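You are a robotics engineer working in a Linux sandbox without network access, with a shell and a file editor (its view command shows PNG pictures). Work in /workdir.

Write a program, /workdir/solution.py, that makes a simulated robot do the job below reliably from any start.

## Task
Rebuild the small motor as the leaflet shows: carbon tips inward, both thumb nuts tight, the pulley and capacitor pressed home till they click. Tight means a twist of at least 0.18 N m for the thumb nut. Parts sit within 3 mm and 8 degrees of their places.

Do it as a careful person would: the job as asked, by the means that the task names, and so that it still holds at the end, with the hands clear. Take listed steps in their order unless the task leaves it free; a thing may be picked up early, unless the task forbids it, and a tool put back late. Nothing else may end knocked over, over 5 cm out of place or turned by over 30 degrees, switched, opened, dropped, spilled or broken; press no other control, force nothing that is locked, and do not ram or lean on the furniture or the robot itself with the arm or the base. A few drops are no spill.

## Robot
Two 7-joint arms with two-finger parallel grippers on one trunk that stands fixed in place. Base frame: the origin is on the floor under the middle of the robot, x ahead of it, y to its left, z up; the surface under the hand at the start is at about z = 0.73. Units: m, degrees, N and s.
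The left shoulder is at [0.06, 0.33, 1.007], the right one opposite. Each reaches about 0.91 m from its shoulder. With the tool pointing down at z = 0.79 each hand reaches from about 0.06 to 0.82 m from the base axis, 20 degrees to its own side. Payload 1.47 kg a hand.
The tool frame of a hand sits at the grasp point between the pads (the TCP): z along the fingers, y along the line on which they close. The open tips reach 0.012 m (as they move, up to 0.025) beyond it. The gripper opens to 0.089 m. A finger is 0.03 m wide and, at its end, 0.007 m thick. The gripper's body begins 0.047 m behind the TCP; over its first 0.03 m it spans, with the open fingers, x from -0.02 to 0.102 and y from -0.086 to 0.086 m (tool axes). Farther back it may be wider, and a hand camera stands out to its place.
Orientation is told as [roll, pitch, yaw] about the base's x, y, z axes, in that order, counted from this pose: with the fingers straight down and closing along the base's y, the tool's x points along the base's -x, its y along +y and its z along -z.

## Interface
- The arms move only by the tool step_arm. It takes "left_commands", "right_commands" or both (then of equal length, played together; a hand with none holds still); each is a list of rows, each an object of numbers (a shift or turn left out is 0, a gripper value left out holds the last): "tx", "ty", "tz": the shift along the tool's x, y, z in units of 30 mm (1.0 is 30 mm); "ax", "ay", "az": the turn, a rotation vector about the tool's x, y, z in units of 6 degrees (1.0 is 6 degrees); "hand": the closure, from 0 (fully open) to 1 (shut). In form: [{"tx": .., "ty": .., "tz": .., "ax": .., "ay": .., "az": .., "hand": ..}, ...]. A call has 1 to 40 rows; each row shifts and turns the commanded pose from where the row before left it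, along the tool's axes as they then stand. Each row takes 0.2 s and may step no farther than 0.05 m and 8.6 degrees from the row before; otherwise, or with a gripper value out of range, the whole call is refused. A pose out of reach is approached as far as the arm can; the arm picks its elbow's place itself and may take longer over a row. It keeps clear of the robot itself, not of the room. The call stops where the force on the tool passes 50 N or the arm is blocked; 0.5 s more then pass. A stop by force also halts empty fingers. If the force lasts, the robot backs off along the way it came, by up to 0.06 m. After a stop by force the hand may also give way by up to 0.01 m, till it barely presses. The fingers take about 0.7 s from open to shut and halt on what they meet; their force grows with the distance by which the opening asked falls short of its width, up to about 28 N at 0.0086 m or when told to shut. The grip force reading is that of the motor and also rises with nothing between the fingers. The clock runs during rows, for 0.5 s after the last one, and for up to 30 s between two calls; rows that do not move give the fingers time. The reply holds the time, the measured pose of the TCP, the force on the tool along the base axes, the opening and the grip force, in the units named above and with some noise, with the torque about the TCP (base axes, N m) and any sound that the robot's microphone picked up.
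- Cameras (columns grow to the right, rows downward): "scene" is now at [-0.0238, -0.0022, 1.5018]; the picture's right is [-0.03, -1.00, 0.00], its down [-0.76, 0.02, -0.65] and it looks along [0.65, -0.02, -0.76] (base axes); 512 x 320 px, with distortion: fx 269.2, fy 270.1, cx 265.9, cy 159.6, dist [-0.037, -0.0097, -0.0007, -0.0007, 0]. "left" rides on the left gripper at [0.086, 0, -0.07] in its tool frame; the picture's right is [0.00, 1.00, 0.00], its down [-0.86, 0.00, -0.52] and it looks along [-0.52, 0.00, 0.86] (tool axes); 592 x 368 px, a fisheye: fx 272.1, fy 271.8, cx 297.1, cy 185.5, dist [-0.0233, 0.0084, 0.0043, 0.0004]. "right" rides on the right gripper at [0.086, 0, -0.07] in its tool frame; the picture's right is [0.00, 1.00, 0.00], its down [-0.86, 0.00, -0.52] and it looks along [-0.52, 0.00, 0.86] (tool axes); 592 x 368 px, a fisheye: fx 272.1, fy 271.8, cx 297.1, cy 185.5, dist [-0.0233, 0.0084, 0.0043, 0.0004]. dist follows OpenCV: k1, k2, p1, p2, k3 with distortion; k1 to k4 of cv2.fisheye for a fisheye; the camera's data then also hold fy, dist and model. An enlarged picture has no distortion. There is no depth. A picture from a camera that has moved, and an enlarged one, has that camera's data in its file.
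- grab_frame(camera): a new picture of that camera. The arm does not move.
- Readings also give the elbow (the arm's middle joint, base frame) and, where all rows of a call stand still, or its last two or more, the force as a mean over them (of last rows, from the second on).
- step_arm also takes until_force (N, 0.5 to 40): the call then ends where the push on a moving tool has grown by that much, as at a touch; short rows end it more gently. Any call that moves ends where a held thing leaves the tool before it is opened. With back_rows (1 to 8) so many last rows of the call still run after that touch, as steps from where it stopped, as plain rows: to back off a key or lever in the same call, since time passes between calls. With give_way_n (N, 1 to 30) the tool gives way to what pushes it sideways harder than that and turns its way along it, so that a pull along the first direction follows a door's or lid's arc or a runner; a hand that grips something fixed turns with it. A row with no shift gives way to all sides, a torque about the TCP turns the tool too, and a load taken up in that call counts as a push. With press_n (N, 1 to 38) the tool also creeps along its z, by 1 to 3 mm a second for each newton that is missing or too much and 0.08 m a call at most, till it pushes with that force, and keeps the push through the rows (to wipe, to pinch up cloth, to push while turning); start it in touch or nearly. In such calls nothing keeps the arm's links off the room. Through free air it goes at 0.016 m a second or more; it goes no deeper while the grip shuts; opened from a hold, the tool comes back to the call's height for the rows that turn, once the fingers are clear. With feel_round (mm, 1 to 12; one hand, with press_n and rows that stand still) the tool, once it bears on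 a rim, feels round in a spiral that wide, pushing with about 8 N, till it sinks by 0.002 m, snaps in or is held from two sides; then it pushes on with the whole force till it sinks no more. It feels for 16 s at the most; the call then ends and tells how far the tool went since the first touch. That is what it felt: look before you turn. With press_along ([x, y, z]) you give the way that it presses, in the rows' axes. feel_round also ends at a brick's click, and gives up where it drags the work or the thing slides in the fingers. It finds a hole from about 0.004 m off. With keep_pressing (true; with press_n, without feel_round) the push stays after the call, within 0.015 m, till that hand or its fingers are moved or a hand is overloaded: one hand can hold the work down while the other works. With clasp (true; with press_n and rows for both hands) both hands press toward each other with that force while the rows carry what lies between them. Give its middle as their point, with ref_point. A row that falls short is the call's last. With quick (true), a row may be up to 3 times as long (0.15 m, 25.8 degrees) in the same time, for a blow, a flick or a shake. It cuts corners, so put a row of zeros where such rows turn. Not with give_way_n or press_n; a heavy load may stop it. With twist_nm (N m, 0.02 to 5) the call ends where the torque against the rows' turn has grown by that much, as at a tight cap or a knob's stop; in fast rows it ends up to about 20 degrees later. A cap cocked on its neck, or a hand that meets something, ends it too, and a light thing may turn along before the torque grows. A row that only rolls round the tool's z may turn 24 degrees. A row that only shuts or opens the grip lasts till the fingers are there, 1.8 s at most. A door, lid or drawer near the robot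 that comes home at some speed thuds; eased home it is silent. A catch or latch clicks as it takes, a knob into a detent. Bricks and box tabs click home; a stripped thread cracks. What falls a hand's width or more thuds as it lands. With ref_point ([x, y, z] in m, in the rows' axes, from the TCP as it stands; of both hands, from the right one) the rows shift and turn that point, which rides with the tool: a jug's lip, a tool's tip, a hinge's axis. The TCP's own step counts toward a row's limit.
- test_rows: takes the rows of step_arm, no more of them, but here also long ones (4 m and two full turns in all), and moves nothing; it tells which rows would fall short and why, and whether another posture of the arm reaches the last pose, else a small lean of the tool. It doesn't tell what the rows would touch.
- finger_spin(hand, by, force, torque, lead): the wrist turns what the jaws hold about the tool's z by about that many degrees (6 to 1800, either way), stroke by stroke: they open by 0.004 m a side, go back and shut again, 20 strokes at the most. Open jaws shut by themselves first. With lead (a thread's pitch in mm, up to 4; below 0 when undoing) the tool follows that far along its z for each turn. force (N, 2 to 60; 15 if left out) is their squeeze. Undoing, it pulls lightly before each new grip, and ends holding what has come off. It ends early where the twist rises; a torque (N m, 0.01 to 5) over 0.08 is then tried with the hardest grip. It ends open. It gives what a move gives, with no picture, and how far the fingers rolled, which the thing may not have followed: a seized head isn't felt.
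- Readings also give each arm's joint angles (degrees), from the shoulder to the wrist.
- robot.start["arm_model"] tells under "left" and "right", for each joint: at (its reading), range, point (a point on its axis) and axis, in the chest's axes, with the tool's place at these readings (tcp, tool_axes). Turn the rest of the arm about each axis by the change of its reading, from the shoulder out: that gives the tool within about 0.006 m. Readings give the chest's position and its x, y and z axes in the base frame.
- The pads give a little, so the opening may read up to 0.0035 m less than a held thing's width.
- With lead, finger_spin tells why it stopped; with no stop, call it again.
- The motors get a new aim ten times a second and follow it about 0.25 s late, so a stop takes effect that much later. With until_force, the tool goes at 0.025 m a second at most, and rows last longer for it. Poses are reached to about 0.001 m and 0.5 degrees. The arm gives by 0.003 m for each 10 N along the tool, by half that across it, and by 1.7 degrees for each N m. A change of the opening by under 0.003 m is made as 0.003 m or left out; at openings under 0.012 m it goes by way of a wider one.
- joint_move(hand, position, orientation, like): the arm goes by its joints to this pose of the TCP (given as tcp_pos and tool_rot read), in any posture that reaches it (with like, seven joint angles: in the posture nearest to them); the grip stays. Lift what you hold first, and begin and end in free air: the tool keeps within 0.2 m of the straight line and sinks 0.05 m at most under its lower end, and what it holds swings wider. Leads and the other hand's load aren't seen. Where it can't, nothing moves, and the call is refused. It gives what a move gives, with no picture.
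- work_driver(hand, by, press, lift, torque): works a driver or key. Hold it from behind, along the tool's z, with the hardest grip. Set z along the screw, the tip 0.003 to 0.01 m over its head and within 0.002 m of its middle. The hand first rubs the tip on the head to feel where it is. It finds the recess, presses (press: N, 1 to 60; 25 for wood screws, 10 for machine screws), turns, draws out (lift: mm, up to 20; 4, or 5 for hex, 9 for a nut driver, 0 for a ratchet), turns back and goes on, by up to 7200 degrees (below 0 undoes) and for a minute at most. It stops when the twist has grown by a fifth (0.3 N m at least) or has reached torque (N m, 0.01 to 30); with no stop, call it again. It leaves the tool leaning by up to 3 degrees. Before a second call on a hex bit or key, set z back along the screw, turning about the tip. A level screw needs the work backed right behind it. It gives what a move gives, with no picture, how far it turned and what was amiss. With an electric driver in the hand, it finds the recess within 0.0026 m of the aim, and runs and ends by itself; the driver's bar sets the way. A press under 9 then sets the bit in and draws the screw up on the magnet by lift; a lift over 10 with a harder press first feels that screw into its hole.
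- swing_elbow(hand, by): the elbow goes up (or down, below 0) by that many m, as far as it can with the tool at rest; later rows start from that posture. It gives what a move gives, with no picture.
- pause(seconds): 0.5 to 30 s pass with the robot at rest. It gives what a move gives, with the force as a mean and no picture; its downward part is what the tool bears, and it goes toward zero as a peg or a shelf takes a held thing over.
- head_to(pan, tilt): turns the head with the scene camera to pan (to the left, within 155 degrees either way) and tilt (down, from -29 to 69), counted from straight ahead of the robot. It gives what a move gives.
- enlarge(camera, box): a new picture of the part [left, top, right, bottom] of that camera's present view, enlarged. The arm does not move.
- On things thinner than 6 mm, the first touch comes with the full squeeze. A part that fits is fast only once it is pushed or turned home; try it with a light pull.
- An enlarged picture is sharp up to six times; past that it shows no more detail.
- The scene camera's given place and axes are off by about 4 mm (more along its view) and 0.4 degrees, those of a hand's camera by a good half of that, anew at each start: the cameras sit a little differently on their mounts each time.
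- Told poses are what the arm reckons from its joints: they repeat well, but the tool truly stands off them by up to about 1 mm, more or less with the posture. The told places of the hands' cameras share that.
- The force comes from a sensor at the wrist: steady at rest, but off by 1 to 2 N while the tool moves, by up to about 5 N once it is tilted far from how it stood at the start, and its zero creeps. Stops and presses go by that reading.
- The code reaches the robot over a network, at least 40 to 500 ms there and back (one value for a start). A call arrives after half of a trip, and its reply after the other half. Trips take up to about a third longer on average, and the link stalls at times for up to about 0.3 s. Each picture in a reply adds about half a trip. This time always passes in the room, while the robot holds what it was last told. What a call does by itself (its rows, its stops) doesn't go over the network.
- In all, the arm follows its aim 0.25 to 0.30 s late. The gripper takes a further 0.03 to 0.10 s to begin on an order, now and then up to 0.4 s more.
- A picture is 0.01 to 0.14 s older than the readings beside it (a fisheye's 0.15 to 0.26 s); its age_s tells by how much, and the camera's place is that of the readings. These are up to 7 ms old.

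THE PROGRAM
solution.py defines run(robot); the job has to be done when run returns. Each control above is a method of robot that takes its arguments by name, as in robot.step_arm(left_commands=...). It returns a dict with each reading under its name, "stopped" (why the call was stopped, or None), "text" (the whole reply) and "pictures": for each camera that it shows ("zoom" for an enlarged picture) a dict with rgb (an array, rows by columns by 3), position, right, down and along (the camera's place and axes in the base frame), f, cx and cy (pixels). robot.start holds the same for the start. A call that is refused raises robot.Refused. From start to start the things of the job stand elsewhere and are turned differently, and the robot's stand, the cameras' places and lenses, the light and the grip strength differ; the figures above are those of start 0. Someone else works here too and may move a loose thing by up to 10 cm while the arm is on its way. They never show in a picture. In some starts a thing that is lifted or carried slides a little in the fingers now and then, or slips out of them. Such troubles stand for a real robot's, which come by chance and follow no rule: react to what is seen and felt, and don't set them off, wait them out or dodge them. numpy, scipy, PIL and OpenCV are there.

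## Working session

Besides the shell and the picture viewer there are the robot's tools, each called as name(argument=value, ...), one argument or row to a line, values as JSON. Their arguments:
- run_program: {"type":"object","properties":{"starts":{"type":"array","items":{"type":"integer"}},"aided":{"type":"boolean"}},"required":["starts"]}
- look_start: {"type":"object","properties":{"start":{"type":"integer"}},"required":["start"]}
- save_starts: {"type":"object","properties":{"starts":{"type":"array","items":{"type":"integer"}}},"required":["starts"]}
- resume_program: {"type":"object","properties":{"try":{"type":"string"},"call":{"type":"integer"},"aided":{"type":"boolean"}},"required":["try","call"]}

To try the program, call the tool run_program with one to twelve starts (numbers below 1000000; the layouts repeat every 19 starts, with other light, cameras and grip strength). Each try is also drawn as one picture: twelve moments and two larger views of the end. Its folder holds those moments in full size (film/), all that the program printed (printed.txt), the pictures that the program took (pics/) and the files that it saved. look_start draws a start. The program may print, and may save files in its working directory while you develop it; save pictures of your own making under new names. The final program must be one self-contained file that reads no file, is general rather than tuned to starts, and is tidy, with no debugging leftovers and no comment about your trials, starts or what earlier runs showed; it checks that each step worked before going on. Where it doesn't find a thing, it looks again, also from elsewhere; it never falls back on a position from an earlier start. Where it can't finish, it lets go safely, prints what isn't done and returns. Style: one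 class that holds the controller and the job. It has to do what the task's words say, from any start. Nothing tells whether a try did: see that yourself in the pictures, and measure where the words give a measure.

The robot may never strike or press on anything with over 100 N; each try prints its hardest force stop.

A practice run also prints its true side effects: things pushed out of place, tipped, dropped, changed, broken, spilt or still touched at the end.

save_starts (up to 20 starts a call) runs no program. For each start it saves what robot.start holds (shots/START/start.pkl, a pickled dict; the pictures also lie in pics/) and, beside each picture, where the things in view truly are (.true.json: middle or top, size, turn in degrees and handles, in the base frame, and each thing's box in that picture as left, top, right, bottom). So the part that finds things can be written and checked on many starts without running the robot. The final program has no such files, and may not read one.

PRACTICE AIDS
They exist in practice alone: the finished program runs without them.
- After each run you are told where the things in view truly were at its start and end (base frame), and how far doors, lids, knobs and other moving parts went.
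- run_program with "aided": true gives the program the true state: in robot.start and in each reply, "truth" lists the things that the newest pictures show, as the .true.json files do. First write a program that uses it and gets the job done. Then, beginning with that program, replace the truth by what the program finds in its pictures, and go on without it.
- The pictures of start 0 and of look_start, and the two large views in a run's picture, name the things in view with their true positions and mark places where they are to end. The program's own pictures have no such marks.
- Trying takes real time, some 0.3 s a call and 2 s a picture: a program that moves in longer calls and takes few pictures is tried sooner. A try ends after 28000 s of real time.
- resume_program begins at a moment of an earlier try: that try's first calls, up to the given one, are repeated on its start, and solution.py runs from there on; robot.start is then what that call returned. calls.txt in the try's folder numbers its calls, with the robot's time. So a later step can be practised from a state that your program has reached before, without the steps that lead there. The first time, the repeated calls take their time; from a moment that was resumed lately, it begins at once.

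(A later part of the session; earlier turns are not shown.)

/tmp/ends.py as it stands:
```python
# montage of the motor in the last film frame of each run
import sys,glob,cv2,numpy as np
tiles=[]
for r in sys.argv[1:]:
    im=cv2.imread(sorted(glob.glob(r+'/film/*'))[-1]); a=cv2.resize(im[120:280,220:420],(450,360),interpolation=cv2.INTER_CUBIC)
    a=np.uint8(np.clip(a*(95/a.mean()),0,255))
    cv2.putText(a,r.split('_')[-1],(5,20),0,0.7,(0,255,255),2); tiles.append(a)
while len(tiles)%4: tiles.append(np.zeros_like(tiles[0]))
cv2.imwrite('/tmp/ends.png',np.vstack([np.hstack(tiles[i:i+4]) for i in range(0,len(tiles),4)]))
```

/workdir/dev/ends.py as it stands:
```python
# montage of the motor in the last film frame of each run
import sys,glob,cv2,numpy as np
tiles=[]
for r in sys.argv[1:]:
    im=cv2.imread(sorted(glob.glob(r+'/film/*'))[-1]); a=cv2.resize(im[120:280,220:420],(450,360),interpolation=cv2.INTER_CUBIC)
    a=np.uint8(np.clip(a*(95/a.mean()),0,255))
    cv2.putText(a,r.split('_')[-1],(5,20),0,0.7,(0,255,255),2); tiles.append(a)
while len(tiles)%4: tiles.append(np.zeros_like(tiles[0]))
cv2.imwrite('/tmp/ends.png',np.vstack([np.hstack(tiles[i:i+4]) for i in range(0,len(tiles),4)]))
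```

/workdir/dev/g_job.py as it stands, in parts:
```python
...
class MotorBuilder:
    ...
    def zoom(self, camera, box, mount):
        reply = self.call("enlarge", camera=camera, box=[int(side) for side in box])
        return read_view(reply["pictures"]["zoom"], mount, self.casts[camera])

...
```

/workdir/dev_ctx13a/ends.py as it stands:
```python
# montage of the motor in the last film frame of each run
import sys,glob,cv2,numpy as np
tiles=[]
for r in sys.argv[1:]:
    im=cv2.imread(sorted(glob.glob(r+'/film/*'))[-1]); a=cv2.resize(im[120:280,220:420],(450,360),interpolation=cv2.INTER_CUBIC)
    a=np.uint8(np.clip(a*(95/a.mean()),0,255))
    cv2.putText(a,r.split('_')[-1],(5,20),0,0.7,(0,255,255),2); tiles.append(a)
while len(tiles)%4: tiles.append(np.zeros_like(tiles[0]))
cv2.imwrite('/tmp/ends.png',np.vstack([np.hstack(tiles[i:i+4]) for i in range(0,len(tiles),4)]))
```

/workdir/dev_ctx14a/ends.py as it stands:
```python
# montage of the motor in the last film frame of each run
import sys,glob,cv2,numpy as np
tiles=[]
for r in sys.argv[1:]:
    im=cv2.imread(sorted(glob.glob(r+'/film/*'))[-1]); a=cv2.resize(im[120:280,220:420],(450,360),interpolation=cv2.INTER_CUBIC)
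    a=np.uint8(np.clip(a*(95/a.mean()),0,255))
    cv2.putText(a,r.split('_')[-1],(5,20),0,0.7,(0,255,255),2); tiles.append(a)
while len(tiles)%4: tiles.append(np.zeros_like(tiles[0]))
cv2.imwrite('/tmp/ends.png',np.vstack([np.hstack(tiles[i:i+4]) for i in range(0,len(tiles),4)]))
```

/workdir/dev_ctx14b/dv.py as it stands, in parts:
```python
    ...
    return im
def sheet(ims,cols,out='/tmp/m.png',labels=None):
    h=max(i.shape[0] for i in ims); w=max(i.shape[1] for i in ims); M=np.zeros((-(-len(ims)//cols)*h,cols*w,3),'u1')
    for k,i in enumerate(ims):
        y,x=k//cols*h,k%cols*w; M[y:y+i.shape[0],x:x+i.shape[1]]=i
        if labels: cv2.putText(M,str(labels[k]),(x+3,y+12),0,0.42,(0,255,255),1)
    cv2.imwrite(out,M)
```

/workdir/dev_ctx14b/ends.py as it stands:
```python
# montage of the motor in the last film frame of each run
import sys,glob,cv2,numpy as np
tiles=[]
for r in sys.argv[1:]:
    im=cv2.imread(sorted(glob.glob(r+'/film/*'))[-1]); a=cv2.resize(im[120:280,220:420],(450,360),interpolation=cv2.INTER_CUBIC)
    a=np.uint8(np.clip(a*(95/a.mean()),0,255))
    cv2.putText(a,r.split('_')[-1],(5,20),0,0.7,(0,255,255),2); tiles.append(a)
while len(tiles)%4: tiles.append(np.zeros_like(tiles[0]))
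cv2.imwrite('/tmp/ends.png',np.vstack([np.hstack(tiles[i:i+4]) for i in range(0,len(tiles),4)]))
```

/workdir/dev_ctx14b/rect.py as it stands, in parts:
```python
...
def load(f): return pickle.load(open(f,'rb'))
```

run_program(
  starts=[235,236,237,238,239,240,241,242,243,244,245,246],
  aided=false,
)

```text
start 235: the program ran to its end; ended at 1678 s after 553 calls; force stops 0; side effects: none; picture: runs/047_start235/film.png
truly, at the start (base frame, m): ball bearing middle [0.631, 0.246, 0.743], turned 155.0 degrees; ball bearing middle [0.599, -0.054, 0.743], turned -176.0 degrees; brush plate middle [0.59, 0.42, 0.751], turned -90.0 degrees; brush holder middle [0.515, 0.221, 0.744], turned -157.0 degrees; brush holder middle [0.588, 0.323, 0.747], turned -66.0 degrees; spacer sleeve middle [0.68, 0.212, 0.745], turned -177.0 degrees; spacer sleeve middle [0.494, 0.323, 0.745], turned 131.0 degrees; spacer sleeve middle [0.677, -0.111, 0.754], turned -40.0 degrees; spacer sleeve middle [0.673, -0.037, 0.754], turned 176.0 degrees; small stator middle [0.777, 0.419, 0.762], turned -123.0 degrees; wound rotor middle [0.864, -0.117, 0.749], turned -89.0 degrees; cooling fan middle [0.728, -0.235, 0.748], turned -92.0 degrees; bearing bracket middle [0.649, -0.197, 0.753], turned -92.0 degrees; washer middle [0.595, -0.13, 0.748], turned -92.0 degrees; washer middle [0.593, -0.179, 0.748], turned -92.0 degrees; thumb nut middle [0.52, -0.144, 0.747], turned 31.0 degrees
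truly, at the end (base frame, m): ball bearing middle [0.654, 0.1, 0.861], turned 60.0 degrees; ball bearing middle [0.654, 0.1, 0.748], turned 140.0 degrees; brush plate middle [0.654, 0.1, 0.764], turned -91.0 degrees; brush holder middle [0.68, 0.099, 0.773], turned -91.0 degrees; brush holder middle [0.627, 0.1, 0.773], turned 89.0 degrees; spacer sleeve middle [0.654, 0.14, 0.834], turned 63.0 degrees; spacer sleeve middle [0.653, 0.059, 0.834], turned 145.0 degrees; spacer sleeve middle [0.654, 0.139, 0.78], turned -16.0 degrees; spacer sleeve middle [0.654, 0.059, 0.78], turned -114.0 degrees; small stator middle [0.654, 0.1, 0.807], turned 89.0 degrees; wound rotor middle [0.654, 0.1, 0.815], turned -94.0 degrees; cooling fan middle [0.653, 0.1, 0.839], turned -90.0 degrees; bearing bracket middle [0.654, 0.099, 0.855], turned 90.0 degrees; washer middle [0.654, 0.14, 0.858], turned -109.0 degrees; washer middle [0.654, 0.06, 0.858], turned -68.0 degrees; thumb nut middle [0.654, 0.14, 0.867], turned -57.0 degrees

start 236: the program ran to its end; ended at 1404 s after 458 calls; force stops 0; side effects: none; picture: runs/047_start236/film.png
truly, at the start (base frame, m): ball bearing middle [0.385, 0.179, 0.734], turned 64.0 degrees; ball bearing middle [0.45, -0.177, 0.745], turned 30.0 degrees; brush plate middle [0.49, 0.32, 0.751], turned -90.0 degrees; brush holder middle [0.576, 0.215, 0.747], turned 57.0 degrees; brush holder middle [0.415, 0.103, 0.738], turned 103.0 degrees; spacer sleeve middle [0.459, 0.213, 0.754], turned -73.0 degrees; spacer sleeve middle [0.488, 0.135, 0.754], turned -153.0 degrees; spacer sleeve middle [0.535, -0.17, 0.754], turned -90.0 degrees; spacer sleeve middle [0.387, -0.157, 0.736], turned 86.0 degrees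; small stator middle [0.667, 0.352, 0.762], turned -67.0 degrees; wound rotor middle [0.626, -0.199, 0.809], turned -90.0 degrees; cooling fan middle [0.63, -0.335, 0.748], turned -90.0 degrees; bearing bracket middle [0.531, -0.294, 0.753], turned -58.0 degrees; washer middle [0.493, -0.235, 0.748], turned -90.0 degrees; washer middle [0.493, -0.285, 0.748], turned -90.0 degrees; thumb nut middle [0.447, -0.347, 0.747], turned 137.0 degrees
truly, at the end (base frame, m): ball bearing middle [0.555, 0.0, 0.861], turned 37.0 degrees; ball bearing middle [0.555, 0.0, 0.748], turned 162.0 degrees; brush plate middle [0.555, 0.0, 0.764], turned -90.0 degrees; brush holder middle [0.582, -0.001, 0.773], turned -90.0 degrees; brush holder middle [0.529, 0.0, 0.773], turned 90.0 degrees; spacer sleeve middle [0.555, -0.04, 0.78], turned -119.0 degrees; spacer sleeve middle [0.555, 0.039, 0.78], turned 99.0 degrees; spacer sleeve middle [0.555, 0.04, 0.834], turned -76.0 degrees; spacer sleeve middle [0.555, -0.04, 0.834], turned -7.0 degrees; small stator middle [0.555, 0.0, 0.807], turned -90.0 degrees; wound rotor middle [0.555, -0.001, 0.815], turned -76.0 degrees; cooling fan middle [0.555, 0.0, 0.839], turned -31.0 degrees; bearing bracket middle [0.555, 0.0, 0.855], turned 89.0 degrees; washer middle [0.555, 0.04, 0.858], turned -23.0 degrees; washer middle [0.555, -0.04, 0.858], turned -61.0 degrees; thumb nut middle [0.555, -0.04, 0.867], turned 159.0 degrees

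start 237: the program ran to its end; ended at 1415 s after 456 calls; force stops 0; side effects: none; picture: runs/047_start237/film.png
truly, at the start (base frame, m): ball bearing middle [0.489, 0.305, 0.739], turned 62.0 degrees; ball bearing middle [0.641, -0.288, 0.743], turned 60.0 degrees; brush plate middle [0.586, 0.293, 0.751], turned -88.0 degrees; brush holder middle [0.508, 0.108, 0.747], turned -166.0 degrees; brush holder middle [0.702, 0.11, 0.747], turned -91.0 degrees; spacer sleeve middle [0.657, 0.175, 0.754], turned 89.0 degrees; spacer sleeve middle [0.516, 0.205, 0.754], turned 6.0 degrees; spacer sleeve middle [0.553, -0.223, 0.754], turned 100.0 degrees; spacer sleeve middle [0.488, -0.245, 0.736], turned 79.0 degrees; small stator middle [0.738, 0.345, 0.762], turned 40.0 degrees; wound rotor middle [0.786, -0.425, 0.8], turned -64.0 degrees; cooling fan middle [0.719, -0.419, 0.748], turned -96.0 degrees; bearing bracket middle [0.643, -0.376, 0.753], turned -96.0 degrees; washer middle [0.593, -0.305, 0.748], turned -96.0 degrees; washer middle [0.588, -0.355, 0.748], turned -96.0 degrees; thumb nut middle [0.547, -0.301, 0.747], turned -96.0 degrees
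truly, at the end (base frame, m): ball bearing middle [0.655, -0.051, 0.861], turned -180.0 degrees; ball bearing middle [0.655, -0.051, 0.748], turned 91.0 degrees; brush plate middle [0.655, -0.051, 0.764], turned -90.0 degrees; brush holder middle [0.682, -0.05, 0.773], turned -90.0 degrees; brush holder middle [0.627, -0.051, 0.773], turned 90.0 degrees; spacer sleeve middle [0.654, -0.01, 0.834], turned 67.0 degrees; spacer sleeve middle [0.655, -0.09, 0.78], turned -8.0 degrees; spacer sleeve middle [0.654, -0.01, 0.78], turned -63.0 degrees; spacer sleeve middle [0.655, -0.09, 0.834], turned -82.0 degrees; small stator middle [0.655, -0.051, 0.807], turned -90.0 degrees; wound rotor middle [0.655, -0.051, 0.815], turned -33.0 degrees; cooling fan middle [0.655, -0.051, 0.839], turned -15.0 degrees; bearing bracket middle [0.655, -0.051, 0.855], turned -90.0 degrees; washer middle [0.655, -0.01, 0.858], turned -30.0 degrees; washer middle [0.655, -0.09, 0.858], turned 21.0 degrees; thumb nut middle [0.655, -0.09, 0.867], turned -114.0 degrees

start 238: the program ran to its end; ended at 1388 s after 452 calls; force stops 0; side effects: none; picture: runs/047_start238/film.png
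truly, at the start (base frame, m): ball bearing middle [0.407, 0.254, 0.734], turned 28.0 degrees; ball bearing middle [0.423, -0.034, 0.743], turned 147.0 degrees; brush plate middle [0.485, 0.495, 0.751], turned -90.0 degrees; brush holder middle [0.387, 0.45, 0.742], turned -123.0 degrees; brush holder middle [0.41, 0.403, 0.747], turned 162.0 degrees; spacer sleeve middle [0.553, 0.537, 0.754], turned -165.0 degrees; spacer sleeve middle [0.53, 0.415, 0.754], turned 2.0 degrees; spacer sleeve middle [0.513, -0.026, 0.754], turned 83.0 degrees; spacer sleeve middle [0.412, 0.036, 0.745], turned 26.0 degrees; small stator middle [0.665, 0.535, 0.762], turned -10.0 degrees; wound rotor middle [0.657, -0.073, 0.809], turned -90.0 degrees; cooling fan middle [0.614, -0.211, 0.748], turned -93.0 degrees; bearing bracket middle [0.536, -0.171, 0.753], turned -93.0 degrees; washer middle [0.483, -0.103, 0.748], turned -93.0 degrees; washer middle [0.48, -0.153, 0.748], turned -93.0 degrees; thumb nut middle [0.437, -0.1, 0.747], turned -93.0 degrees
truly, at the end (base frame, m): ball bearing middle [0.555, 0.15, 0.861], turned 32.0 degrees; ball bearing middle [0.555, 0.15, 0.748], turned -115.0 degrees; brush plate middle [0.555, 0.149, 0.764], turned -90.0 degrees; brush holder middle [0.528, 0.149, 0.773], turned 90.0 degrees; brush holder middle [0.582, 0.149, 0.773], turned -90.0 degrees; spacer sleeve middle [0.555, 0.11, 0.78], turned 164.0 degrees; spacer sleeve middle [0.555, 0.11, 0.834], turned -87.0 degrees; spacer sleeve middle [0.555, 0.19, 0.78], turned 72.0 degrees; spacer sleeve middle [0.556, 0.19, 0.834], turned -19.0 degrees; small stator middle [0.555, 0.15, 0.807], turned -90.0 degrees; wound rotor middle [0.555, 0.15, 0.815], turned -76.0 degrees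; cooling fan middle [0.555, 0.15, 0.839], turned -31.0 degrees; bearing bracket middle [0.555, 0.149, 0.855], turned -90.0 degrees; washer middle [0.555, 0.11, 0.858], turned -158.0 degrees; washer middle [0.555, 0.19, 0.858], turned -141.0 degrees; thumb nut middle [0.555, 0.19, 0.867], turned 133.0 degrees

start 239: the program ran to its end; ended at 1523 s after 510 calls; force stops 0; side effects: none; picture: runs/047_start239/film.png
truly, at the start (base frame, m): ball bearing middle [0.399, 0.301, 0.741], turned -146.0 degrees; ball bearing middle [0.47, -0.17, 0.746], turned -90.0 degrees; brush plate middle [0.49, 0.32, 0.751], turned -90.0 degrees; brush holder middle [0.491, 0.174, 0.747], turned -114.0 degrees; brush holder middle [0.461, 0.108, 0.738], turned 128.0 degrees; spacer sleeve middle [0.446, 0.241, 0.754], turned -150.0 degrees; spacer sleeve middle [0.376, 0.239, 0.745], turned -134.0 degrees; spacer sleeve middle [0.499, -0.346, 0.754], turned 99.0 degrees; spacer sleeve middle [0.484, -0.112, 0.745], turned -106.0 degrees; small stator middle [0.626, 0.285, 0.762], turned -60.0 degrees; wound rotor middle [0.704, -0.19, 0.8], turned 14.0 degrees; cooling fan middle [0.63, -0.335, 0.748], turned -90.0 degrees; bearing bracket middle [0.514, -0.26, 0.755], turned -90.0 degrees; washer middle [0.492, -0.235, 0.748], turned -92.0 degrees; washer middle [0.493, -0.285, 0.748], turned -90.0 degrees; thumb nut middle [0.516, -0.157, 0.747], turned -16.0 degrees
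truly, at the end (base frame, m): ball bearing middle [0.555, 0.0, 0.861], turned -103.0 degrees; ball bearing middle [0.555, 0.0, 0.748], turned -47.0 degrees; brush plate middle [0.555, 0.0, 0.764], turned -90.0 degrees; brush holder middle [0.582, 0.0, 0.773], turned -90.0 degrees; brush holder middle [0.528, 0.0, 0.773], turned 90.0 degrees; spacer sleeve middle [0.555, -0.04, 0.78], turned 144.0 degrees; spacer sleeve middle [0.555, -0.041, 0.834], turned 120.0 degrees; spacer sleeve middle [0.556, 0.04, 0.834], turned 171.0 degrees; spacer sleeve middle [0.554, 0.04, 0.78], turned -90.0 degrees; small stator middle [0.555, 0.0, 0.807], turned -90.0 degrees; wound rotor middle [0.555, 0.0, 0.816], turned 29.0 degrees; cooling fan middle [0.555, 0.0, 0.84], turned -26.0 degrees; bearing bracket middle [0.555, 0.0, 0.855], turned -90.0 degrees; washer middle [0.555, 0.04, 0.858], turned -45.0 degrees; washer middle [0.555, -0.04, 0.858], turned -21.0 degrees; thumb nut middle [0.555, 0.04, 0.867], turned -56.0 degrees

start 240: the program ran to its end; ended at 1401 s after 486 calls; force stops 0; side effects: none; picture: runs/047_start240/film.png
truly, at the start (base frame, m): ball bearing middle [0.559, 0.204, 0.734], turned -19.0 degrees; ball bearing middle [0.522, -0.073, 0.743], turned -19.0 degrees; brush plate middle [0.567, 0.423, 0.751], turned -89.0 degrees; brush holder middle [0.667, 0.363, 0.747], turned 43.0 degrees; brush holder middle [0.487, 0.238, 0.747], turned -12.0 degrees; spacer sleeve middle [0.488, 0.362, 0.754], turned -56.0 degrees; spacer sleeve middle [0.604, 0.211, 0.745], turned -70.0 degrees; spacer sleeve middle [0.555, -0.178, 0.754], turned 178.0 degrees; spacer sleeve middle [0.699, -0.081, 0.754], turned 65.0 degrees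; small stator middle [0.711, 0.465, 0.762], turned 95.0 degrees; wound rotor middle [0.767, -0.303, 0.8], turned 10.0 degrees; cooling fan middle [0.73, -0.235, 0.748], turned -90.0 degrees; bearing bracket middle [0.643, -0.161, 0.752], turned -102.0 degrees; washer middle [0.593, -0.135, 0.748], turned -90.0 degrees; washer middle [0.593, -0.185, 0.748], turned -90.0 degrees; thumb nut middle [0.547, -0.135, 0.747], turned -90.0 degrees
truly, at the end (base frame, m): ball bearing middle [0.655, 0.1, 0.861], turned 60.0 degrees; ball bearing middle [0.655, 0.1, 0.748], turned -1.0 degrees; brush plate middle [0.655, 0.1, 0.764], turned -90.0 degrees; brush holder middle [0.627, 0.1, 0.773], turned 90.0 degrees; brush holder middle [0.681, 0.099, 0.773], turned -90.0 degrees; spacer sleeve middle [0.655, 0.14, 0.834], turned -128.0 degrees; spacer sleeve middle [0.655, 0.059, 0.78], turned -84.0 degrees; spacer sleeve middle [0.654, 0.14, 0.78], turned -148.0 degrees; spacer sleeve middle [0.655, 0.06, 0.834], turned 114.0 degrees; small stator middle [0.655, 0.1, 0.807], turned -90.0 degrees; wound rotor middle [0.655, 0.1, 0.815], turned 43.0 degrees; cooling fan middle [0.654, 0.1, 0.839], turned -91.0 degrees; bearing bracket middle [0.655, 0.1, 0.855], turned -90.0 degrees; washer middle [0.655, 0.14, 0.858], turned -67.0 degrees; washer middle [0.655, 0.06, 0.858], turned -68.0 degrees; thumb nut middle [0.655, 0.14, 0.867], turned -160.0 degrees

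start 241: the program ran to its end; ended at 1332 s after 430 calls; force stops 0; side effects: none; picture: runs/047_start241/film.png
truly, at the start (base frame, m): ball bearing middle [0.635, 0.187, 0.743], turned -177.0 degrees; ball bearing middle [0.52, -0.22, 0.746], turned -90.0 degrees; brush plate middle [0.54, 0.27, 0.751], turned -90.0 degrees; brush holder middle [0.473, 0.064, 0.738], turned 124.0 degrees; brush holder middle [0.459, 0.245, 0.747], turned 12.0 degrees; spacer sleeve middle [0.595, 0.086, 0.754], turned 6.0 degrees; spacer sleeve middle [0.46, 0.144, 0.754], turned -43.0 degrees; spacer sleeve middle [0.602, -0.235, 0.754], turned -176.0 degrees; spacer sleeve middle [0.527, -0.161, 0.736], turned -8.0 degrees; small stator middle [0.722, 0.248, 0.762], turned 103.0 degrees; wound rotor middle [0.692, -0.454, 0.8], turned -7.0 degrees; cooling fan middle [0.68, -0.385, 0.748], turned -90.0 degrees; bearing bracket middle [0.61, -0.316, 0.753], turned 96.0 degrees; washer middle [0.543, -0.285, 0.748], turned -90.0 degrees; washer middle [0.543, -0.335, 0.748], turned -90.0 degrees; thumb nut middle [0.478, -0.321, 0.747], turned 108.0 degrees
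truly, at the end (base frame, m): ball bearing middle [0.605, -0.05, 0.861], turned -180.0 degrees; ball bearing middle [0.605, -0.05, 0.748], turned -42.0 degrees; brush plate middle [0.605, -0.05, 0.764], turned -90.0 degrees; brush holder middle [0.577, -0.05, 0.773], turned 90.0 degrees; brush holder middle [0.632, -0.05, 0.773], turned -90.0 degrees; spacer sleeve middle [0.604, -0.01, 0.78], turned 11.0 degrees; spacer sleeve middle [0.604, -0.09, 0.78], turned -69.0 degrees; spacer sleeve middle [0.605, -0.011, 0.834], turned -120.0 degrees; spacer sleeve middle [0.605, -0.089, 0.834], turned 22.0 degrees; small stator middle [0.605, -0.05, 0.807], turned 90.0 degrees; wound rotor middle [0.605, -0.05, 0.815], turned 38.0 degrees; cooling fan middle [0.605, -0.049, 0.839], turned -30.0 degrees; bearing bracket middle [0.605, -0.05, 0.855], turned -90.0 degrees; washer middle [0.605, -0.09, 0.858], turned 0.0 degrees; washer middle [0.605, -0.01, 0.858], turned 5.0 degrees; thumb nut middle [0.605, -0.09, 0.867], turned 126.0 degrees

start 242: the program ran to its end; ended at 1458 s after 500 calls; force stops 0; side effects: none; picture: runs/047_start242/film.png
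truly, at the start (base frame, m): ball bearing middle [0.698, 0.216, 0.743], turned 180.0 degrees; ball bearing middle [0.607, -0.176, 0.743], turned -29.0 degrees; brush plate middle [0.587, 0.307, 0.751], turned -90.0 degrees; brush holder middle [0.652, 0.399, 0.738], turned 91.0 degrees; brush holder middle [0.521, 0.21, 0.747], turned 75.0 degrees; spacer sleeve middle [0.504, 0.171, 0.754], turned 146.0 degrees; spacer sleeve middle [0.67, 0.119, 0.754], turned 54.0 degrees; spacer sleeve middle [0.511, -0.2, 0.754], turned -157.0 degrees; spacer sleeve middle [0.562, -0.408, 0.745], turned -163.0 degrees; small stator middle [0.753, 0.428, 0.753], turned -95.0 degrees; wound rotor middle [0.813, -0.271, 0.8], turned 177.0 degrees; cooling fan middle [0.728, -0.332, 0.748], turned -90.0 degrees; bearing bracket middle [0.648, -0.297, 0.753], turned -90.0 degrees; washer middle [0.591, -0.233, 0.748], turned -90.0 degrees; washer middle [0.591, -0.283, 0.748], turned -90.0 degrees; thumb nut middle [0.523, -0.161, 0.747], turned 11.0 degrees
truly, at the end (base frame, m): ball bearing middle [0.655, 0.0, 0.861], turned 150.0 degrees; ball bearing middle [0.655, 0.0, 0.748], turned 0.0 degrees; brush plate middle [0.654, 0.0, 0.764], turned -90.0 degrees; brush holder middle [0.627, 0.0, 0.773], turned 90.0 degrees; brush holder middle [0.681, 0.0, 0.773], turned -90.0 degrees; spacer sleeve middle [0.655, -0.04, 0.78], turned 129.0 degrees; spacer sleeve middle [0.654, 0.04, 0.834], turned 52.0 degrees; spacer sleeve middle [0.655, 0.04, 0.78], turned 136.0 degrees; spacer sleeve middle [0.654, -0.04, 0.834], turned 163.0 degrees; small stator middle [0.655, 0.0, 0.807], turned 90.0 degrees; wound rotor middle [0.655, -0.001, 0.815], turned -151.0 degrees; cooling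 fan middle [0.655, -0.001, 0.839], turned -15.0 degrees; bearing bracket middle [0.655, -0.001, 0.855], turned -90.0 degrees; washer middle [0.655, 0.04, 0.858], turned -67.0 degrees; washer middle [0.655, -0.04, 0.858], turned -66.0 degrees; thumb nut middle [0.655, 0.04, 0.867], turned -33.0 degrees

start 243: the program ran to its end; ended at 1318 s after 441 calls; force stops 0; side effects: none; picture: runs/047_start243/film.png
truly, at the start (base frame, m): ball bearing middle [0.418, 0.158, 0.743], turned -161.0 degrees; ball bearing middle [0.45, -0.247, 0.743], turned 95.0 degrees; brush plate middle [0.49, 0.27, 0.751], turned -90.0 degrees; brush holder middle [0.483, 0.053, 0.738], turned -76.0 degrees; brush holder middle [0.436, 0.05, 0.738], turned 3.0 degrees; spacer sleeve middle [0.557, 0.053, 0.745], turned 51.0 degrees; spacer sleeve middle [0.39, 0.223, 0.745], turned 174.0 degrees; spacer sleeve middle [0.443, -0.204, 0.754], turned 123.0 degrees; spacer sleeve middle [0.598, -0.269, 0.754], turned 117.0 degrees; small stator middle [0.763, 0.271, 0.753], turned 151.0 degrees; wound rotor middle [0.671, -0.26, 0.809], turned -66.0 degrees; cooling fan middle [0.629, -0.379, 0.748], turned -94.0 degrees; bearing bracket middle [0.552, -0.338, 0.753], turned -94.0 degrees; washer middle [0.5, -0.269, 0.748], turned -94.0 degrees; washer middle [0.496, -0.319, 0.748], turned -94.0 degrees; thumb nut middle [0.414, -0.376, 0.747], turned -150.0 degrees
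truly, at the end (base frame, m): ball bearing middle [0.555, -0.05, 0.861], turned -174.0 degrees; ball bearing middle [0.555, -0.05, 0.748], turned 170.0 degrees; brush plate middle [0.555, -0.051, 0.764], turned -90.0 degrees; brush holder middle [0.527, -0.05, 0.773], turned 90.0 degrees; brush holder middle [0.582, -0.05, 0.773], turned -91.0 degrees; spacer sleeve middle [0.556, -0.09, 0.78], turned 171.0 degrees; spacer sleeve middle [0.555, -0.09, 0.834], turned -123.0 degrees; spacer sleeve middle [0.555, -0.01, 0.78], turned -177.0 degrees; spacer sleeve middle [0.555, -0.01, 0.834], turned 139.0 degrees; small stator middle [0.555, -0.05, 0.807], turned 90.0 degrees; wound rotor middle [0.555, -0.05, 0.815], turned -31.0 degrees; cooling fan middle [0.555, -0.05, 0.839], turned -30.0 degrees; bearing bracket middle [0.555, -0.05, 0.855], turned -90.0 degrees; washer middle [0.555, -0.01, 0.858], turned -24.0 degrees; washer middle [0.555, -0.09, 0.858], turned -15.0 degrees; thumb nut middle [0.555, -0.01, 0.867], turned -134.0 degrees

start 244: the program ran to its end; ended at 1435 s after 455 calls; force stops 0; side effects: none; picture: runs/047_start244/film.png
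truly, at the start (base frame, m): ball bearing middle [0.387, 0.258, 0.734], turned 4.0 degrees; ball bearing middle [0.574, -0.105, 0.743], turned -179.0 degrees; brush plate middle [0.49, 0.37, 0.751], turned -90.0 degrees; brush holder middle [0.567, 0.425, 0.747], turned -171.0 degrees; brush holder middle [0.41, 0.395, 0.747], turned -161.0 degrees; spacer sleeve middle [0.559, 0.348, 0.754], turned 91.0 degrees; spacer sleeve middle [0.495, 0.466, 0.736], turned 178.0 degrees; spacer sleeve middle [0.419, -0.23, 0.754], turned 153.0 degrees; spacer sleeve middle [0.385, -0.303, 0.745], turned 161.0 degrees; small stator middle [0.633, 0.417, 0.762], turned -97.0 degrees; wound rotor middle [0.685, -0.118, 0.809], turned -72.0 degrees; cooling fan middle [0.636, -0.289, 0.748], turned -90.0 degrees; bearing bracket middle [0.532, -0.267, 0.754], turned -72.0 degrees; washer middle [0.499, -0.189, 0.748], turned -90.0 degrees; washer middle [0.5, -0.239, 0.75], turned -90.0 degrees; thumb nut middle [0.428, -0.118, 0.747], turned 53.0 degrees
truly, at the end (base frame, m): ball bearing middle [0.554, 0.051, 0.861], turned -13.0 degrees; ball bearing middle [0.554, 0.05, 0.748], turned 169.0 degrees; brush plate middle [0.555, 0.05, 0.764], turned -90.0 degrees; brush holder middle [0.582, 0.05, 0.773], turned -90.0 degrees; brush holder middle [0.529, 0.05, 0.773], turned 90.0 degrees; spacer sleeve middle [0.554, 0.09, 0.78], turned 17.0 degrees; spacer sleeve middle [0.555, 0.011, 0.834], turned 129.0 degrees; spacer sleeve middle [0.554, 0.009, 0.78], turned 113.0 degrees; spacer sleeve middle [0.555, 0.09, 0.834], turned -53.0 degrees; small stator middle [0.555, 0.051, 0.807], turned 90.0 degrees; wound rotor middle [0.554, 0.05, 0.815], turned -42.0 degrees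; cooling fan middle [0.554, 0.051, 0.839], turned -29.0 degrees; bearing bracket middle [0.555, 0.05, 0.855], turned 89.0 degrees; washer middle [0.555, 0.09, 0.858], turned -46.0 degrees; washer middle [0.554, 0.01, 0.858], turned 24.0 degrees; thumb nut middle [0.555, 0.09, 0.867], turned 19.0 degrees

start 245: the program ran to its end; ended at 1455 s after 496 calls; force stops 0; side effects: none; picture: runs/047_start245/film.png
truly, at the start (base frame, m): ball bearing middle [0.406, 0.288, 0.743], turned 29.0 degrees; ball bearing middle [0.552, -0.092, 0.743], turned -98.0 degrees; brush plate middle [0.461, 0.444, 0.751], turned -89.0 degrees; brush holder middle [0.386, 0.437, 0.747], turned -34.0 degrees; brush holder middle [0.563, 0.284, 0.747], turned -116.0 degrees; spacer sleeve middle [0.576, 0.213, 0.745], turned 159.0 degrees; spacer sleeve middle [0.532, 0.447, 0.754], turned -129.0 degrees; spacer sleeve middle [0.507, -0.112, 0.754], turned 83.0 degrees; spacer sleeve middle [0.449, -0.303, 0.754], turned 167.0 degrees; small stator middle [0.641, 0.47, 0.762], turned -148.0 degrees; wound rotor middle [0.639, -0.102, 0.809], turned 47.0 degrees; cooling fan middle [0.644, -0.263, 0.748], turned -86.0 degrees; bearing bracket middle [0.557, -0.208, 0.753], turned 87.0 degrees; washer middle [0.499, -0.175, 0.748], turned -86.0 degrees; washer middle [0.503, -0.224, 0.748], turned -86.0 degrees; thumb nut middle [0.449, -0.16, 0.747], turned -115.0 degrees
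truly, at the end (base frame, m): ball bearing middle [0.555, 0.1, 0.861], turned 1.0 degrees; ball bearing middle [0.555, 0.1, 0.748], turned -115.0 degrees; brush plate middle [0.555, 0.1, 0.764], turned 90.0 degrees; brush holder middle [0.583, 0.1, 0.773], turned -90.0 degrees; brush holder middle [0.528, 0.1, 0.773], turned 90.0 degrees; spacer sleeve middle [0.556, 0.059, 0.78], turned 158.0 degrees; spacer sleeve middle [0.555, 0.14, 0.834], turned -67.0 degrees; spacer sleeve middle [0.555, 0.139, 0.78], turned 113.0 degrees; spacer sleeve middle [0.555, 0.06, 0.834], turned -85.0 degrees; small stator middle [0.555, 0.1, 0.807], turned 90.0 degrees; wound rotor middle [0.555, 0.1, 0.815], turned 78.0 degrees; cooling fan middle [0.555, 0.1, 0.839], turned -29.0 degrees; bearing bracket middle [0.555, 0.099, 0.855], turned 90.0 degrees; washer middle [0.555, 0.14, 0.858], turned -71.0 degrees; washer middle [0.555, 0.06, 0.858], turned 32.0 degrees; thumb nut middle [0.555, 0.14, 0.867], turned -161.0 degrees

start 246: the program ran to its end; ended at 1424 s after 484 calls; force stops 0; side effects: none; picture: runs/047_start246/film.png
truly, at the start (base frame, m): ball bearing middle [0.726, 0.388, 0.743], turned -13.0 degrees; ball bearing middle [0.582, -0.043, 0.743], turned 148.0 degrees; brush plate middle [0.64, 0.47, 0.751], turned -90.0 degrees; brush holder middle [0.63, 0.254, 0.738], turned -154.0 degrees; brush holder middle [0.749, 0.491, 0.747], turned 28.0 degrees; spacer sleeve middle [0.676, 0.263, 0.745], turned 69.0 degrees; spacer sleeve middle [0.582, 0.358, 0.754], turned -46.0 degrees; spacer sleeve middle [0.676, -0.036, 0.754], turned -81.0 degrees; spacer sleeve middle [0.673, 0.026, 0.736], turned -173.0 degrees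; small stator middle [0.848, 0.504, 0.759], turned -171.0 degrees; wound rotor middle [0.761, -0.025, 0.809], turned 76.0 degrees; cooling fan middle [0.795, -0.184, 0.748], turned -81.0 degrees; bearing bracket middle [0.695, -0.141, 0.751], turned -102.0 degrees; washer middle [0.644, -0.107, 0.748], turned -81.0 degrees; washer middle [0.652, -0.156, 0.748], turned -81.0 degrees; thumb nut middle [0.599, -0.114, 0.747], turned -81.0 degrees
truly, at the end (base frame, m): ball bearing middle [0.705, 0.15, 0.748], turned -14.0 degrees; ball bearing middle [0.705, 0.15, 0.861], turned 164.0 degrees; brush plate middle [0.705, 0.149, 0.764], turned -90.0 degrees; brush holder middle [0.732, 0.15, 0.773], turned -90.0 degrees; brush holder middle [0.678, 0.149, 0.773], turned 90.0 degrees; spacer sleeve middle [0.705, 0.189, 0.834], turned 139.0 degrees; spacer sleeve middle [0.705, 0.19, 0.78], turned -61.0 degrees; spacer sleeve middle [0.705, 0.11, 0.78], turned -83.0 degrees; spacer sleeve middle [0.704, 0.11, 0.834], turned -37.0 degrees; small stator middle [0.705, 0.15, 0.807], turned 90.0 degrees; wound rotor middle [0.704, 0.15, 0.815], turned 89.0 degrees; cooling fan middle [0.705, 0.15, 0.839], turned -30.0 degrees; bearing bracket middle [0.705, 0.149, 0.855], turned -90.0 degrees; washer middle [0.705, 0.189, 0.858], turned -103.0 degrees; washer middle [0.705, 0.11, 0.858], turned -105.0 degrees; thumb nut middle [0.705, 0.19, 0.867], turned -122.0 degrees
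```

```bash
cd /workdir; md5sum solution.py runs/047_start235/solution.py; cat runs/047_*/printed.txt | head; python dev/ends.py runs/047_* && ls -la /tmp/ends.png; python - <<'E'
import glob
for f in sorted(glob.glob('/workdir/runs/047_*/calls.txt')):
    L=[l.split() for l in open(f)]; prev=0; out=[]
    for l in L: out.append((int(l[0]),l[3],float(l[1])-prev)); prev=float(l[1])
    surveys=[o[0] for i,o in enumerate(out) if o[1]=='enlarge' and out[i-1][1]!='enlarge' and all(p[1]=='enlarge' for p in out[i:i+4]) and i+4<=len(out)]
    first=next(i for i,o in enumerate(out) if o[1]=='finger_spin'); last=max(i for i,o in enumerate(out) if o[1]=='finger_spin')
    print(f.split('/')[-2],'surveys at',surveys,'spins',[round(o[2]) for o in out if o[1]=='finger_spin'])
    print('    ',' '.join('E' if c=='enlarge' else ('' if c=='step_arm' else c[0].upper())+'%.1f'%d for n,c,d in out[last+1:]))
E
```

```text
6ec4e27433b171479a8de5487a4980d2  solution.py
6ec4e27433b171479a8de5487a4980d2  runs/047_start235/solution.py
-rw-r--r-- 1 agent agent 1642237 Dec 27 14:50 /tmp/ends.png
047_start235 surveys at [] spins [62, 60, 43, 62, 59, 35]
     1.2 1.5 6.3 J1.5 3.8 E 12.6 E 2.1 2.6 1.3 4.2 4.0 1.1 2.6 4.1 E 8.3 4.6 J1.6 J3.1 2.2 E 2.2 2.5 1.2 7.7 E E 1.4 6.4 1.1 1.2 1.1 2.8 2.8 2.0 2.6 8.3 J1.8 4.6 E 7.4 E 2.0 2.6 1.2 8.1 E E 2.0 1.2 1.2 1.2 3.4 2.8 2.0 1.6 5.0 J3.5
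047_start236 surveys at [31] spins [62, 61, 43, 62, 60, 43]
     0.8 1.5 5.9 4.8 E 10.7 E 1.9 2.5 1.0 7.7 4.1 1.1 2.4 7.7 2.7 J3.4 J1.7 1.4 E 8.9 E 2.2 2.4 1.1 7.6 E E 1.4 6.1 1.0 1.0 1.1 2.4 2.7 1.9 2.4 8.4 J3.9 7.5 E 7.7 E 2.0 2.4 1.6 8.2 3.8 4.5 E E 1.6 1.0 2.3 1.3 E 1.2 1.0 1.0 3.1 2.6 2.0 1.8 5.9 J1.3
047_start237 surveys at [] spins [62, 60, 43, 62, 60, 35]
     1.2 1.5 5.6 3.8 E 8.3 E 1.9 2.6 1.1 8.3 E E 1.3 6.2 1.1 1.2 1.1 3.0 2.8 2.0 2.5 10.4 J1.7 3.6 E 6.5 E 1.9 2.5 1.2 4.4 E E 1.5 1.1 1.1 1.2 3.1 2.8 2.0 1.5 5.4
047_start238 surveys at [36] spins [64, 70, 33, 64, 60, 35]
     1.2 1.6 5.8 E 6.4 4.2 J1.8 J2.5 2.1 E 2.1 2.6 1.2 8.1 E E 1.3 6.2 1.3 1.2 1.2 2.5 2.8 2.0 2.6 6.5 E 6.6 E 2.1 2.6 1.7 4.7 E E 1.4 1.2 3.3 2.8 1.9 1.6 6.0 J2.0
047_start239 surveys at [31, 375, 482] spins [63, 59, 36, 63, 60, 43]
     1.1 1.5 5.6 E 13.8 E 2.2 2.5 1.3 4.9 3.6 1.1 2.5 6.2 E 9.0 5.3 J2.9 J3.3 2.0 E 2.4 2.5 1.0 7.5 E E 1.2 6.3 1.1 1.0 1.1 2.4 2.8 1.9 2.4 8.9 J1.4 4.3 E 7.5 E 2.2 2.5 1.1 4.8 E E 2.6 1.1 1.1 1.0 2.8 2.6 2.7 2.7 1.4 7.7 4.7 1.0 2.5 4.1 E E E E E E 10.5 E 8.2 E 2.1 2.4 1.1 6.0 4.3 J3.4 1.7 E E 2.1 1.1 1.1 1.1 3.3 2.7 1.9 1.7 5.7 J3.9
047_start240 surveys at [] spins [62, 60, 36, 62, 61, 35]
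     1.1 1.5 5.5 E 10.5 E 2.1 2.4 1.1 3.1 3.9 1.1 2.5 3.4 E 6.2 E 1.9 1.1 2.5 1.0 7.8 E E 1.6 6.3 1.0 1.1 1.1 2.4 2.7 1.9 2.5 4.7 E 7.4 E 1.9 2.3 1.2 6.2 E E 1.4 1.0 1.1 1.2 3.0 2.7 1.9 1.5 5.3
047_start241 surveys at [32] spins [63, 60, 35, 62, 60, 33]
     1.1 1.8 5.8 J1.4 4.8 E 6.3 E 2.0 2.5 1.4 7.8 E E 1.9 6.2 1.1 1.1 1.2 2.9 2.7 2.0 2.5 7.5 J2.2 4.5 E 7.7 E 2.0 2.6 1.6 6.5 E E 3.0 1.2 3.1 2.8 1.9 1.6 5.0
047_start242 surveys at [] spins [62, 60, 43, 64, 60, 43]
     1.0 1.4 8.1 6.2 E 12.5 E 1.9 2.4 1.0 8.8 1.0 E E 1.6 6.2 1.0 1.0 1.0 2.5 2.7 1.8 2.4 7.3 J2.6 6.4 E 7.0 E 2.0 2.4 1.5 6.2 E E 1.1 1.0 3.0 2.6 1.9 1.4 5.2 J3.9
047_start243 surveys at [29] spins [63, 60, 32, 62, 60, 36]
     1.0 1.4 6.1 J1.3 4.8 E 10.6 E 1.8 2.4 1.1 7.1 3.8 1.1 2.4 8.6 J3.6 5.1 E 5.4 E 2.0 2.5 1.0 7.1 E E 1.2 6.0 1.1 1.0 1.0 2.5 2.6 1.9 2.4 6.8 E 6.1 E 2.0 2.2 1.8 6.0 E E 1.2 1.0 1.0 1.0 3.1 2.6 1.9 1.4 4.2
047_start244 surveys at [31, 318] spins [62, 60, 42, 62, 59, 35]
     1.6 1.5 6.3 J1.4 3.8 E 6.9 E 2.3 2.5 1.2 5.0 E E 1.4 6.1 1.2 1.1 1.2 2.2 2.7 2.0 2.6 7.5 J2.1 3.6 E 7.3 E 2.5 2.6 1.2 4.5 E E 1.4 1.1 3.2 2.8 2.0 1.5 4.6
047_start245 surveys at [37, 61, 258] spins [61, 59, 36, 62, 59, 35]
     1.2 1.5 6.5 3.9 E 9.1 E 2.1 2.5 1.1 6.7 E E 1.2 6.1 1.1 1.1 1.1 2.6 2.7 1.9 2.5 8.5 7.5 E 8.0 E 1.9 2.5 1.6 8.6 E E 1.6 1.1 1.0 1.1 3.1 2.6 1.3 1.8 5.9 J5.1
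047_start246 surveys at [] spins [61, 60, 35, 68, 60, 42]
     0.9 1.4 4.1 E 11.3 E 1.7 2.5 1.0 5.3 3.8 0.9 1.0 2.5 3.6 E 6.8 E 1.8 2.5 1.1 6.2 E E 3.9 E E 1.8 6.0 1.1 1.1 1.0 2.5 2.7 1.9 2.5 5.3 E 6.6 E 1.9 2.5 1.2 5.6 E E 1.4 1.0 1.1 1.1 3.0 2.7 2.1 1.4 4.3 J1.4
```

View /tmp/ends.png

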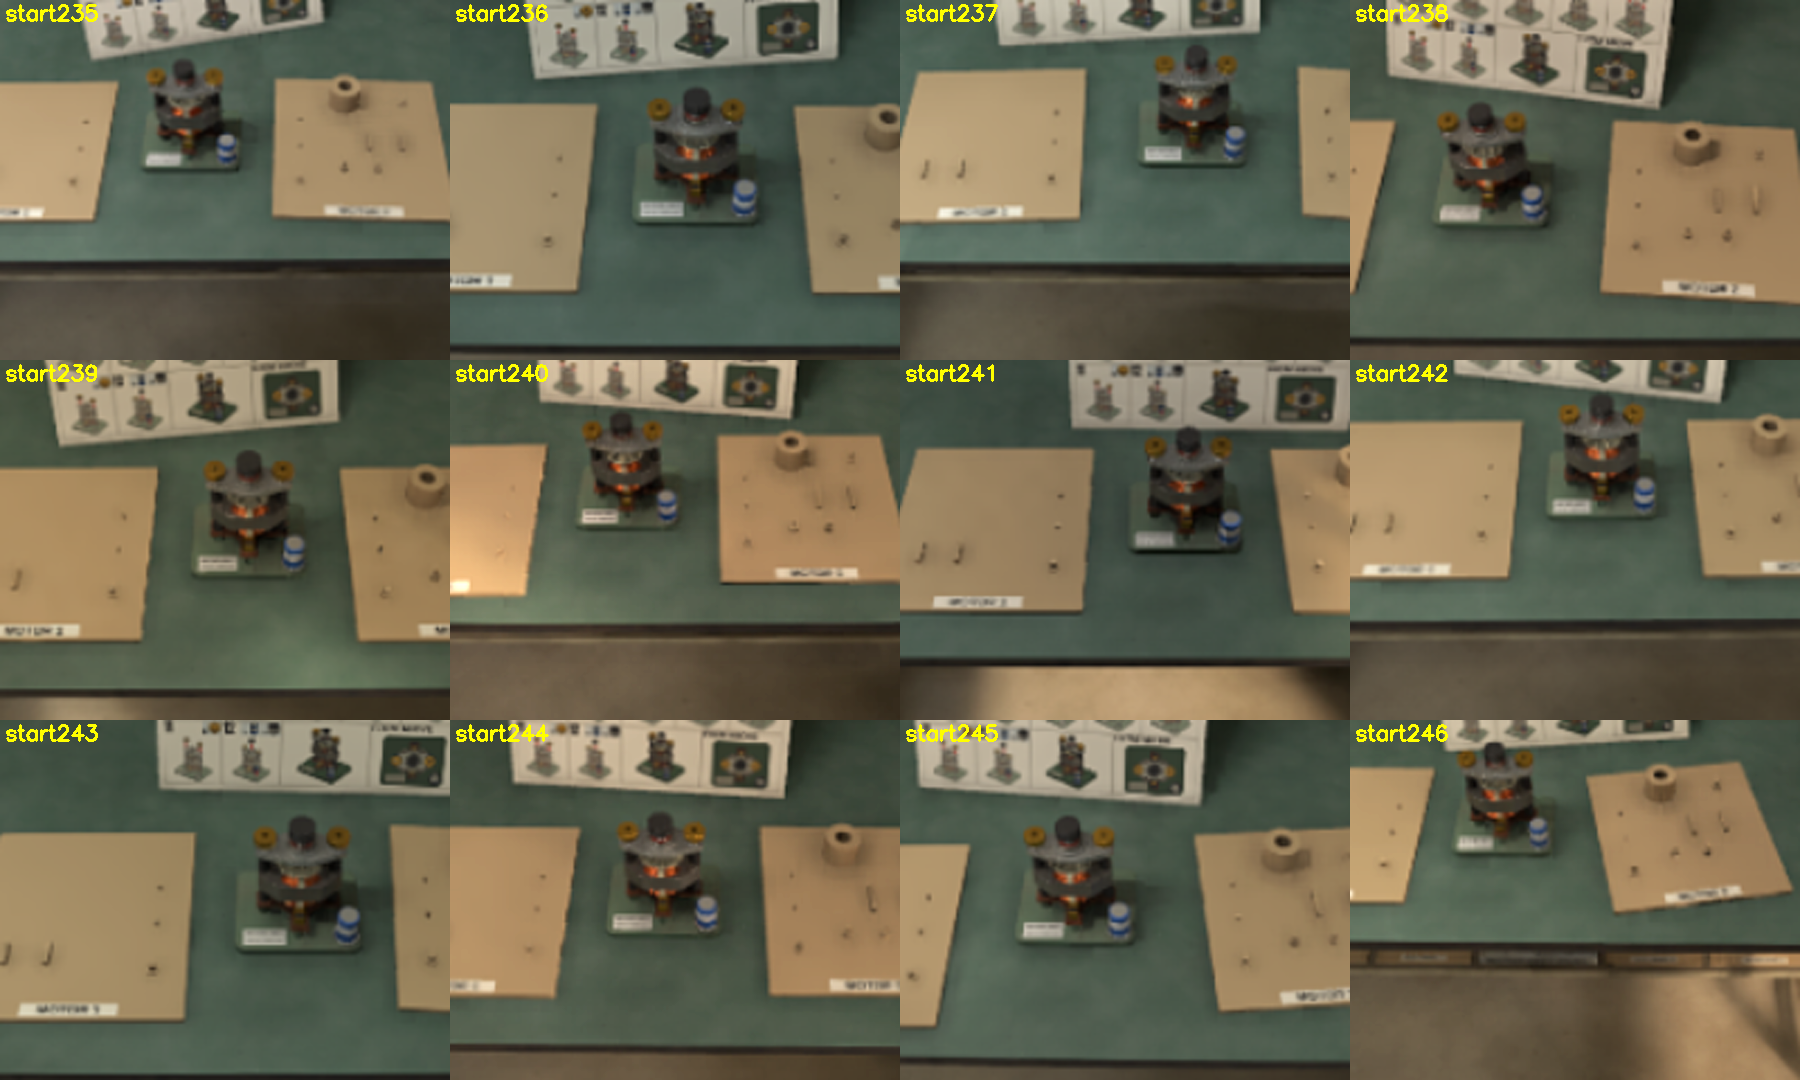

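```bash
cd /workdir; python - <<'E'
import glob,json,os
for d in sorted(glob.glob('/workdir/runs/047_*')):
    fs=sorted(glob.glob(d+'/pics/*zoom.json'),key=lambda f:int(os.path.basename(f).split('_')[0]))
    head=[json.load(open(f))['position'][2]>1.4 for f in fs]; no=[int(os.path.basename(f).split('_')[0]) for f in fs]
    L=[l.split() for l in open(d+'/calls.txt')]; prev=0; out=[]
    for l in L: out.append((int(l[0]),l[3],float(l[1])-prev)); prev=float(l[1])
    E=[i for i,o in enumerate(out) if o[1]=='enlarge']; assert len(E)==len(fs)
    starts=[k for k in range(1,len(fs)) if head[k] and not head[k-1]][1:]
    print(d[-3:],len(starts),'recoveries')
    for k in starts:
        i=E[k]; print('   call',out[i][0],'pics before',no[k-3:k],'after',[n for n,h in zip(no[k:],head[k:]) if not h][:2],'|',' '.join('E' if c=='enlarge' else ('' if c=='step_arm' else c[0].upper())+'%.1f'%t for n,c,t in out[i-18:i]))
E
```

```text
235 3 recoveries
   call 203 pics before [212, 222, 226] after [241, 244] | 1.2 1.3 1.3 4.7 E 2.6 2.5 1.4 E 2.4 2.6 1.6 5.3 3.9 1.0 1.4 2.6 2.9
   call 279 pics before [305, 314, 315] after [323, 324] | 2.6 2.5 1.2 6.6 E E 3.8 5.0 1.2 1.1 1.2 5.5 1.2 2.0 E E 6.0 J5.3
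   call 438 pics before [475, 477, 479] after [490, 492] | 1.4 1.1 1.2 3.8 1.1 1.6 E 4.2 E 6.3 E 5.9 E 2.0 2.5 1.2 2.8 4.4
236 0 recoveries
237 0 recoveries
238 0 recoveries
239 2 recoveries
   call 375 pics before [389, 410, 413] after [427, 433] | 1.1 F59.3 1.1 1.1 F35.5 0.9 1.4 5.8 3.3 E 6.6 E 2.1 2.5 1.0 1.6 3.4 J1.3
   call 482 pics before [511, 516, 517] after [540, 542] | 1.1 4.8 E E 2.6 1.1 1.1 1.0 2.8 2.6 2.7 2.7 1.4 7.7 4.7 1.0 2.5 4.1
240 1 recoveries
   call 182 pics before [200, 205, 206] after [218, 221] | J3.8 J2.4 1.5 E 7.5 E 2.5 2.4 1.1 3.4 E E 4.7 4.0 1.1 2.4 4.7 J1.4
241 0 recoveries
242 0 recoveries
243 0 recoveries
244 1 recoveries
   call 318 pics before [346, 353, 358] after [372, 374] | 2.6 1.1 3.9 E E 1.3 1.8 1.2 2.5 1.2 1.6 E 7.3 8.8 1.4 E 11.8 0.9
245 2 recoveries
   call 61 pics before [55, 58, 71] after [87, 98] | 33.7 E 8.2 3.1 J2.2 J2.3 2.2 4.9 J1.6 J2.4 2.2 E 1.7 2.5 1.1 1.9 4.2 J1.5
   call 258 pics before [284, 288, 290] after [304, 306] | 2.9 4.9 1.1 5.0 0.9 1.1 1.5 E 7.1 3.3 E 5.5 E 1.9 2.7 1.0 4.4 4.3
246 1 recoveries
   call 281 pics before [308, 311, 313] after [323, 327] | 1.0 1.7 E 5.8 E 8.9 J2.0 7.9 E 6.1 E 6.1 E 1.6 2.4 1.1 1.9 6.7
```

```bash
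cd /workdir; cat > /tmp/m2.py <<'E'
import glob,cv2,numpy as np
rows=[('235',(212,222,226,241,244)),('235',(305,314,315,323,324)),('235',(475,477,479,490,492)),('239',(389,410,413,427,433)),('239',(511,516,517,540,542)),('240',(200,205,206,218,221)),('244',(346,353,358,372,374)),('245',(55,58,71,87,98)),('245',(284,288,290,304,306)),('246',(308,311,313,323,327))]
S=200; out=[]
for s,ns in rows:
    r=[]
    for n in ns:
        im=cv2.imread(glob.glob(f'/workdir/runs/047_start{s}/pics/{n:03d}_zoom.png')[0]); k=S/max(im.shape[:2]); im=cv2.resize(im,None,fx=k,fy=k,interpolation=cv2.INTER_AREA); c=np.zeros((S,S,3),'u1'); c[:im.shape[0],:im.shape[1]]=im[:S,:S]
        cv2.putText(c,f'{s}:{n}',(3,14),0,0.5,(0,255,255),1); r.append(c)
    out.append(np.hstack(r+[np.full((S,12,3),255,'u1')]))
cv2.imwrite('/tmp/m.png',np.vstack([np.hstack(out[i:i+2]) for i in range(0,10,2)]))
E
python /tmp/m2.py && echo ok
```

```text
ok
```

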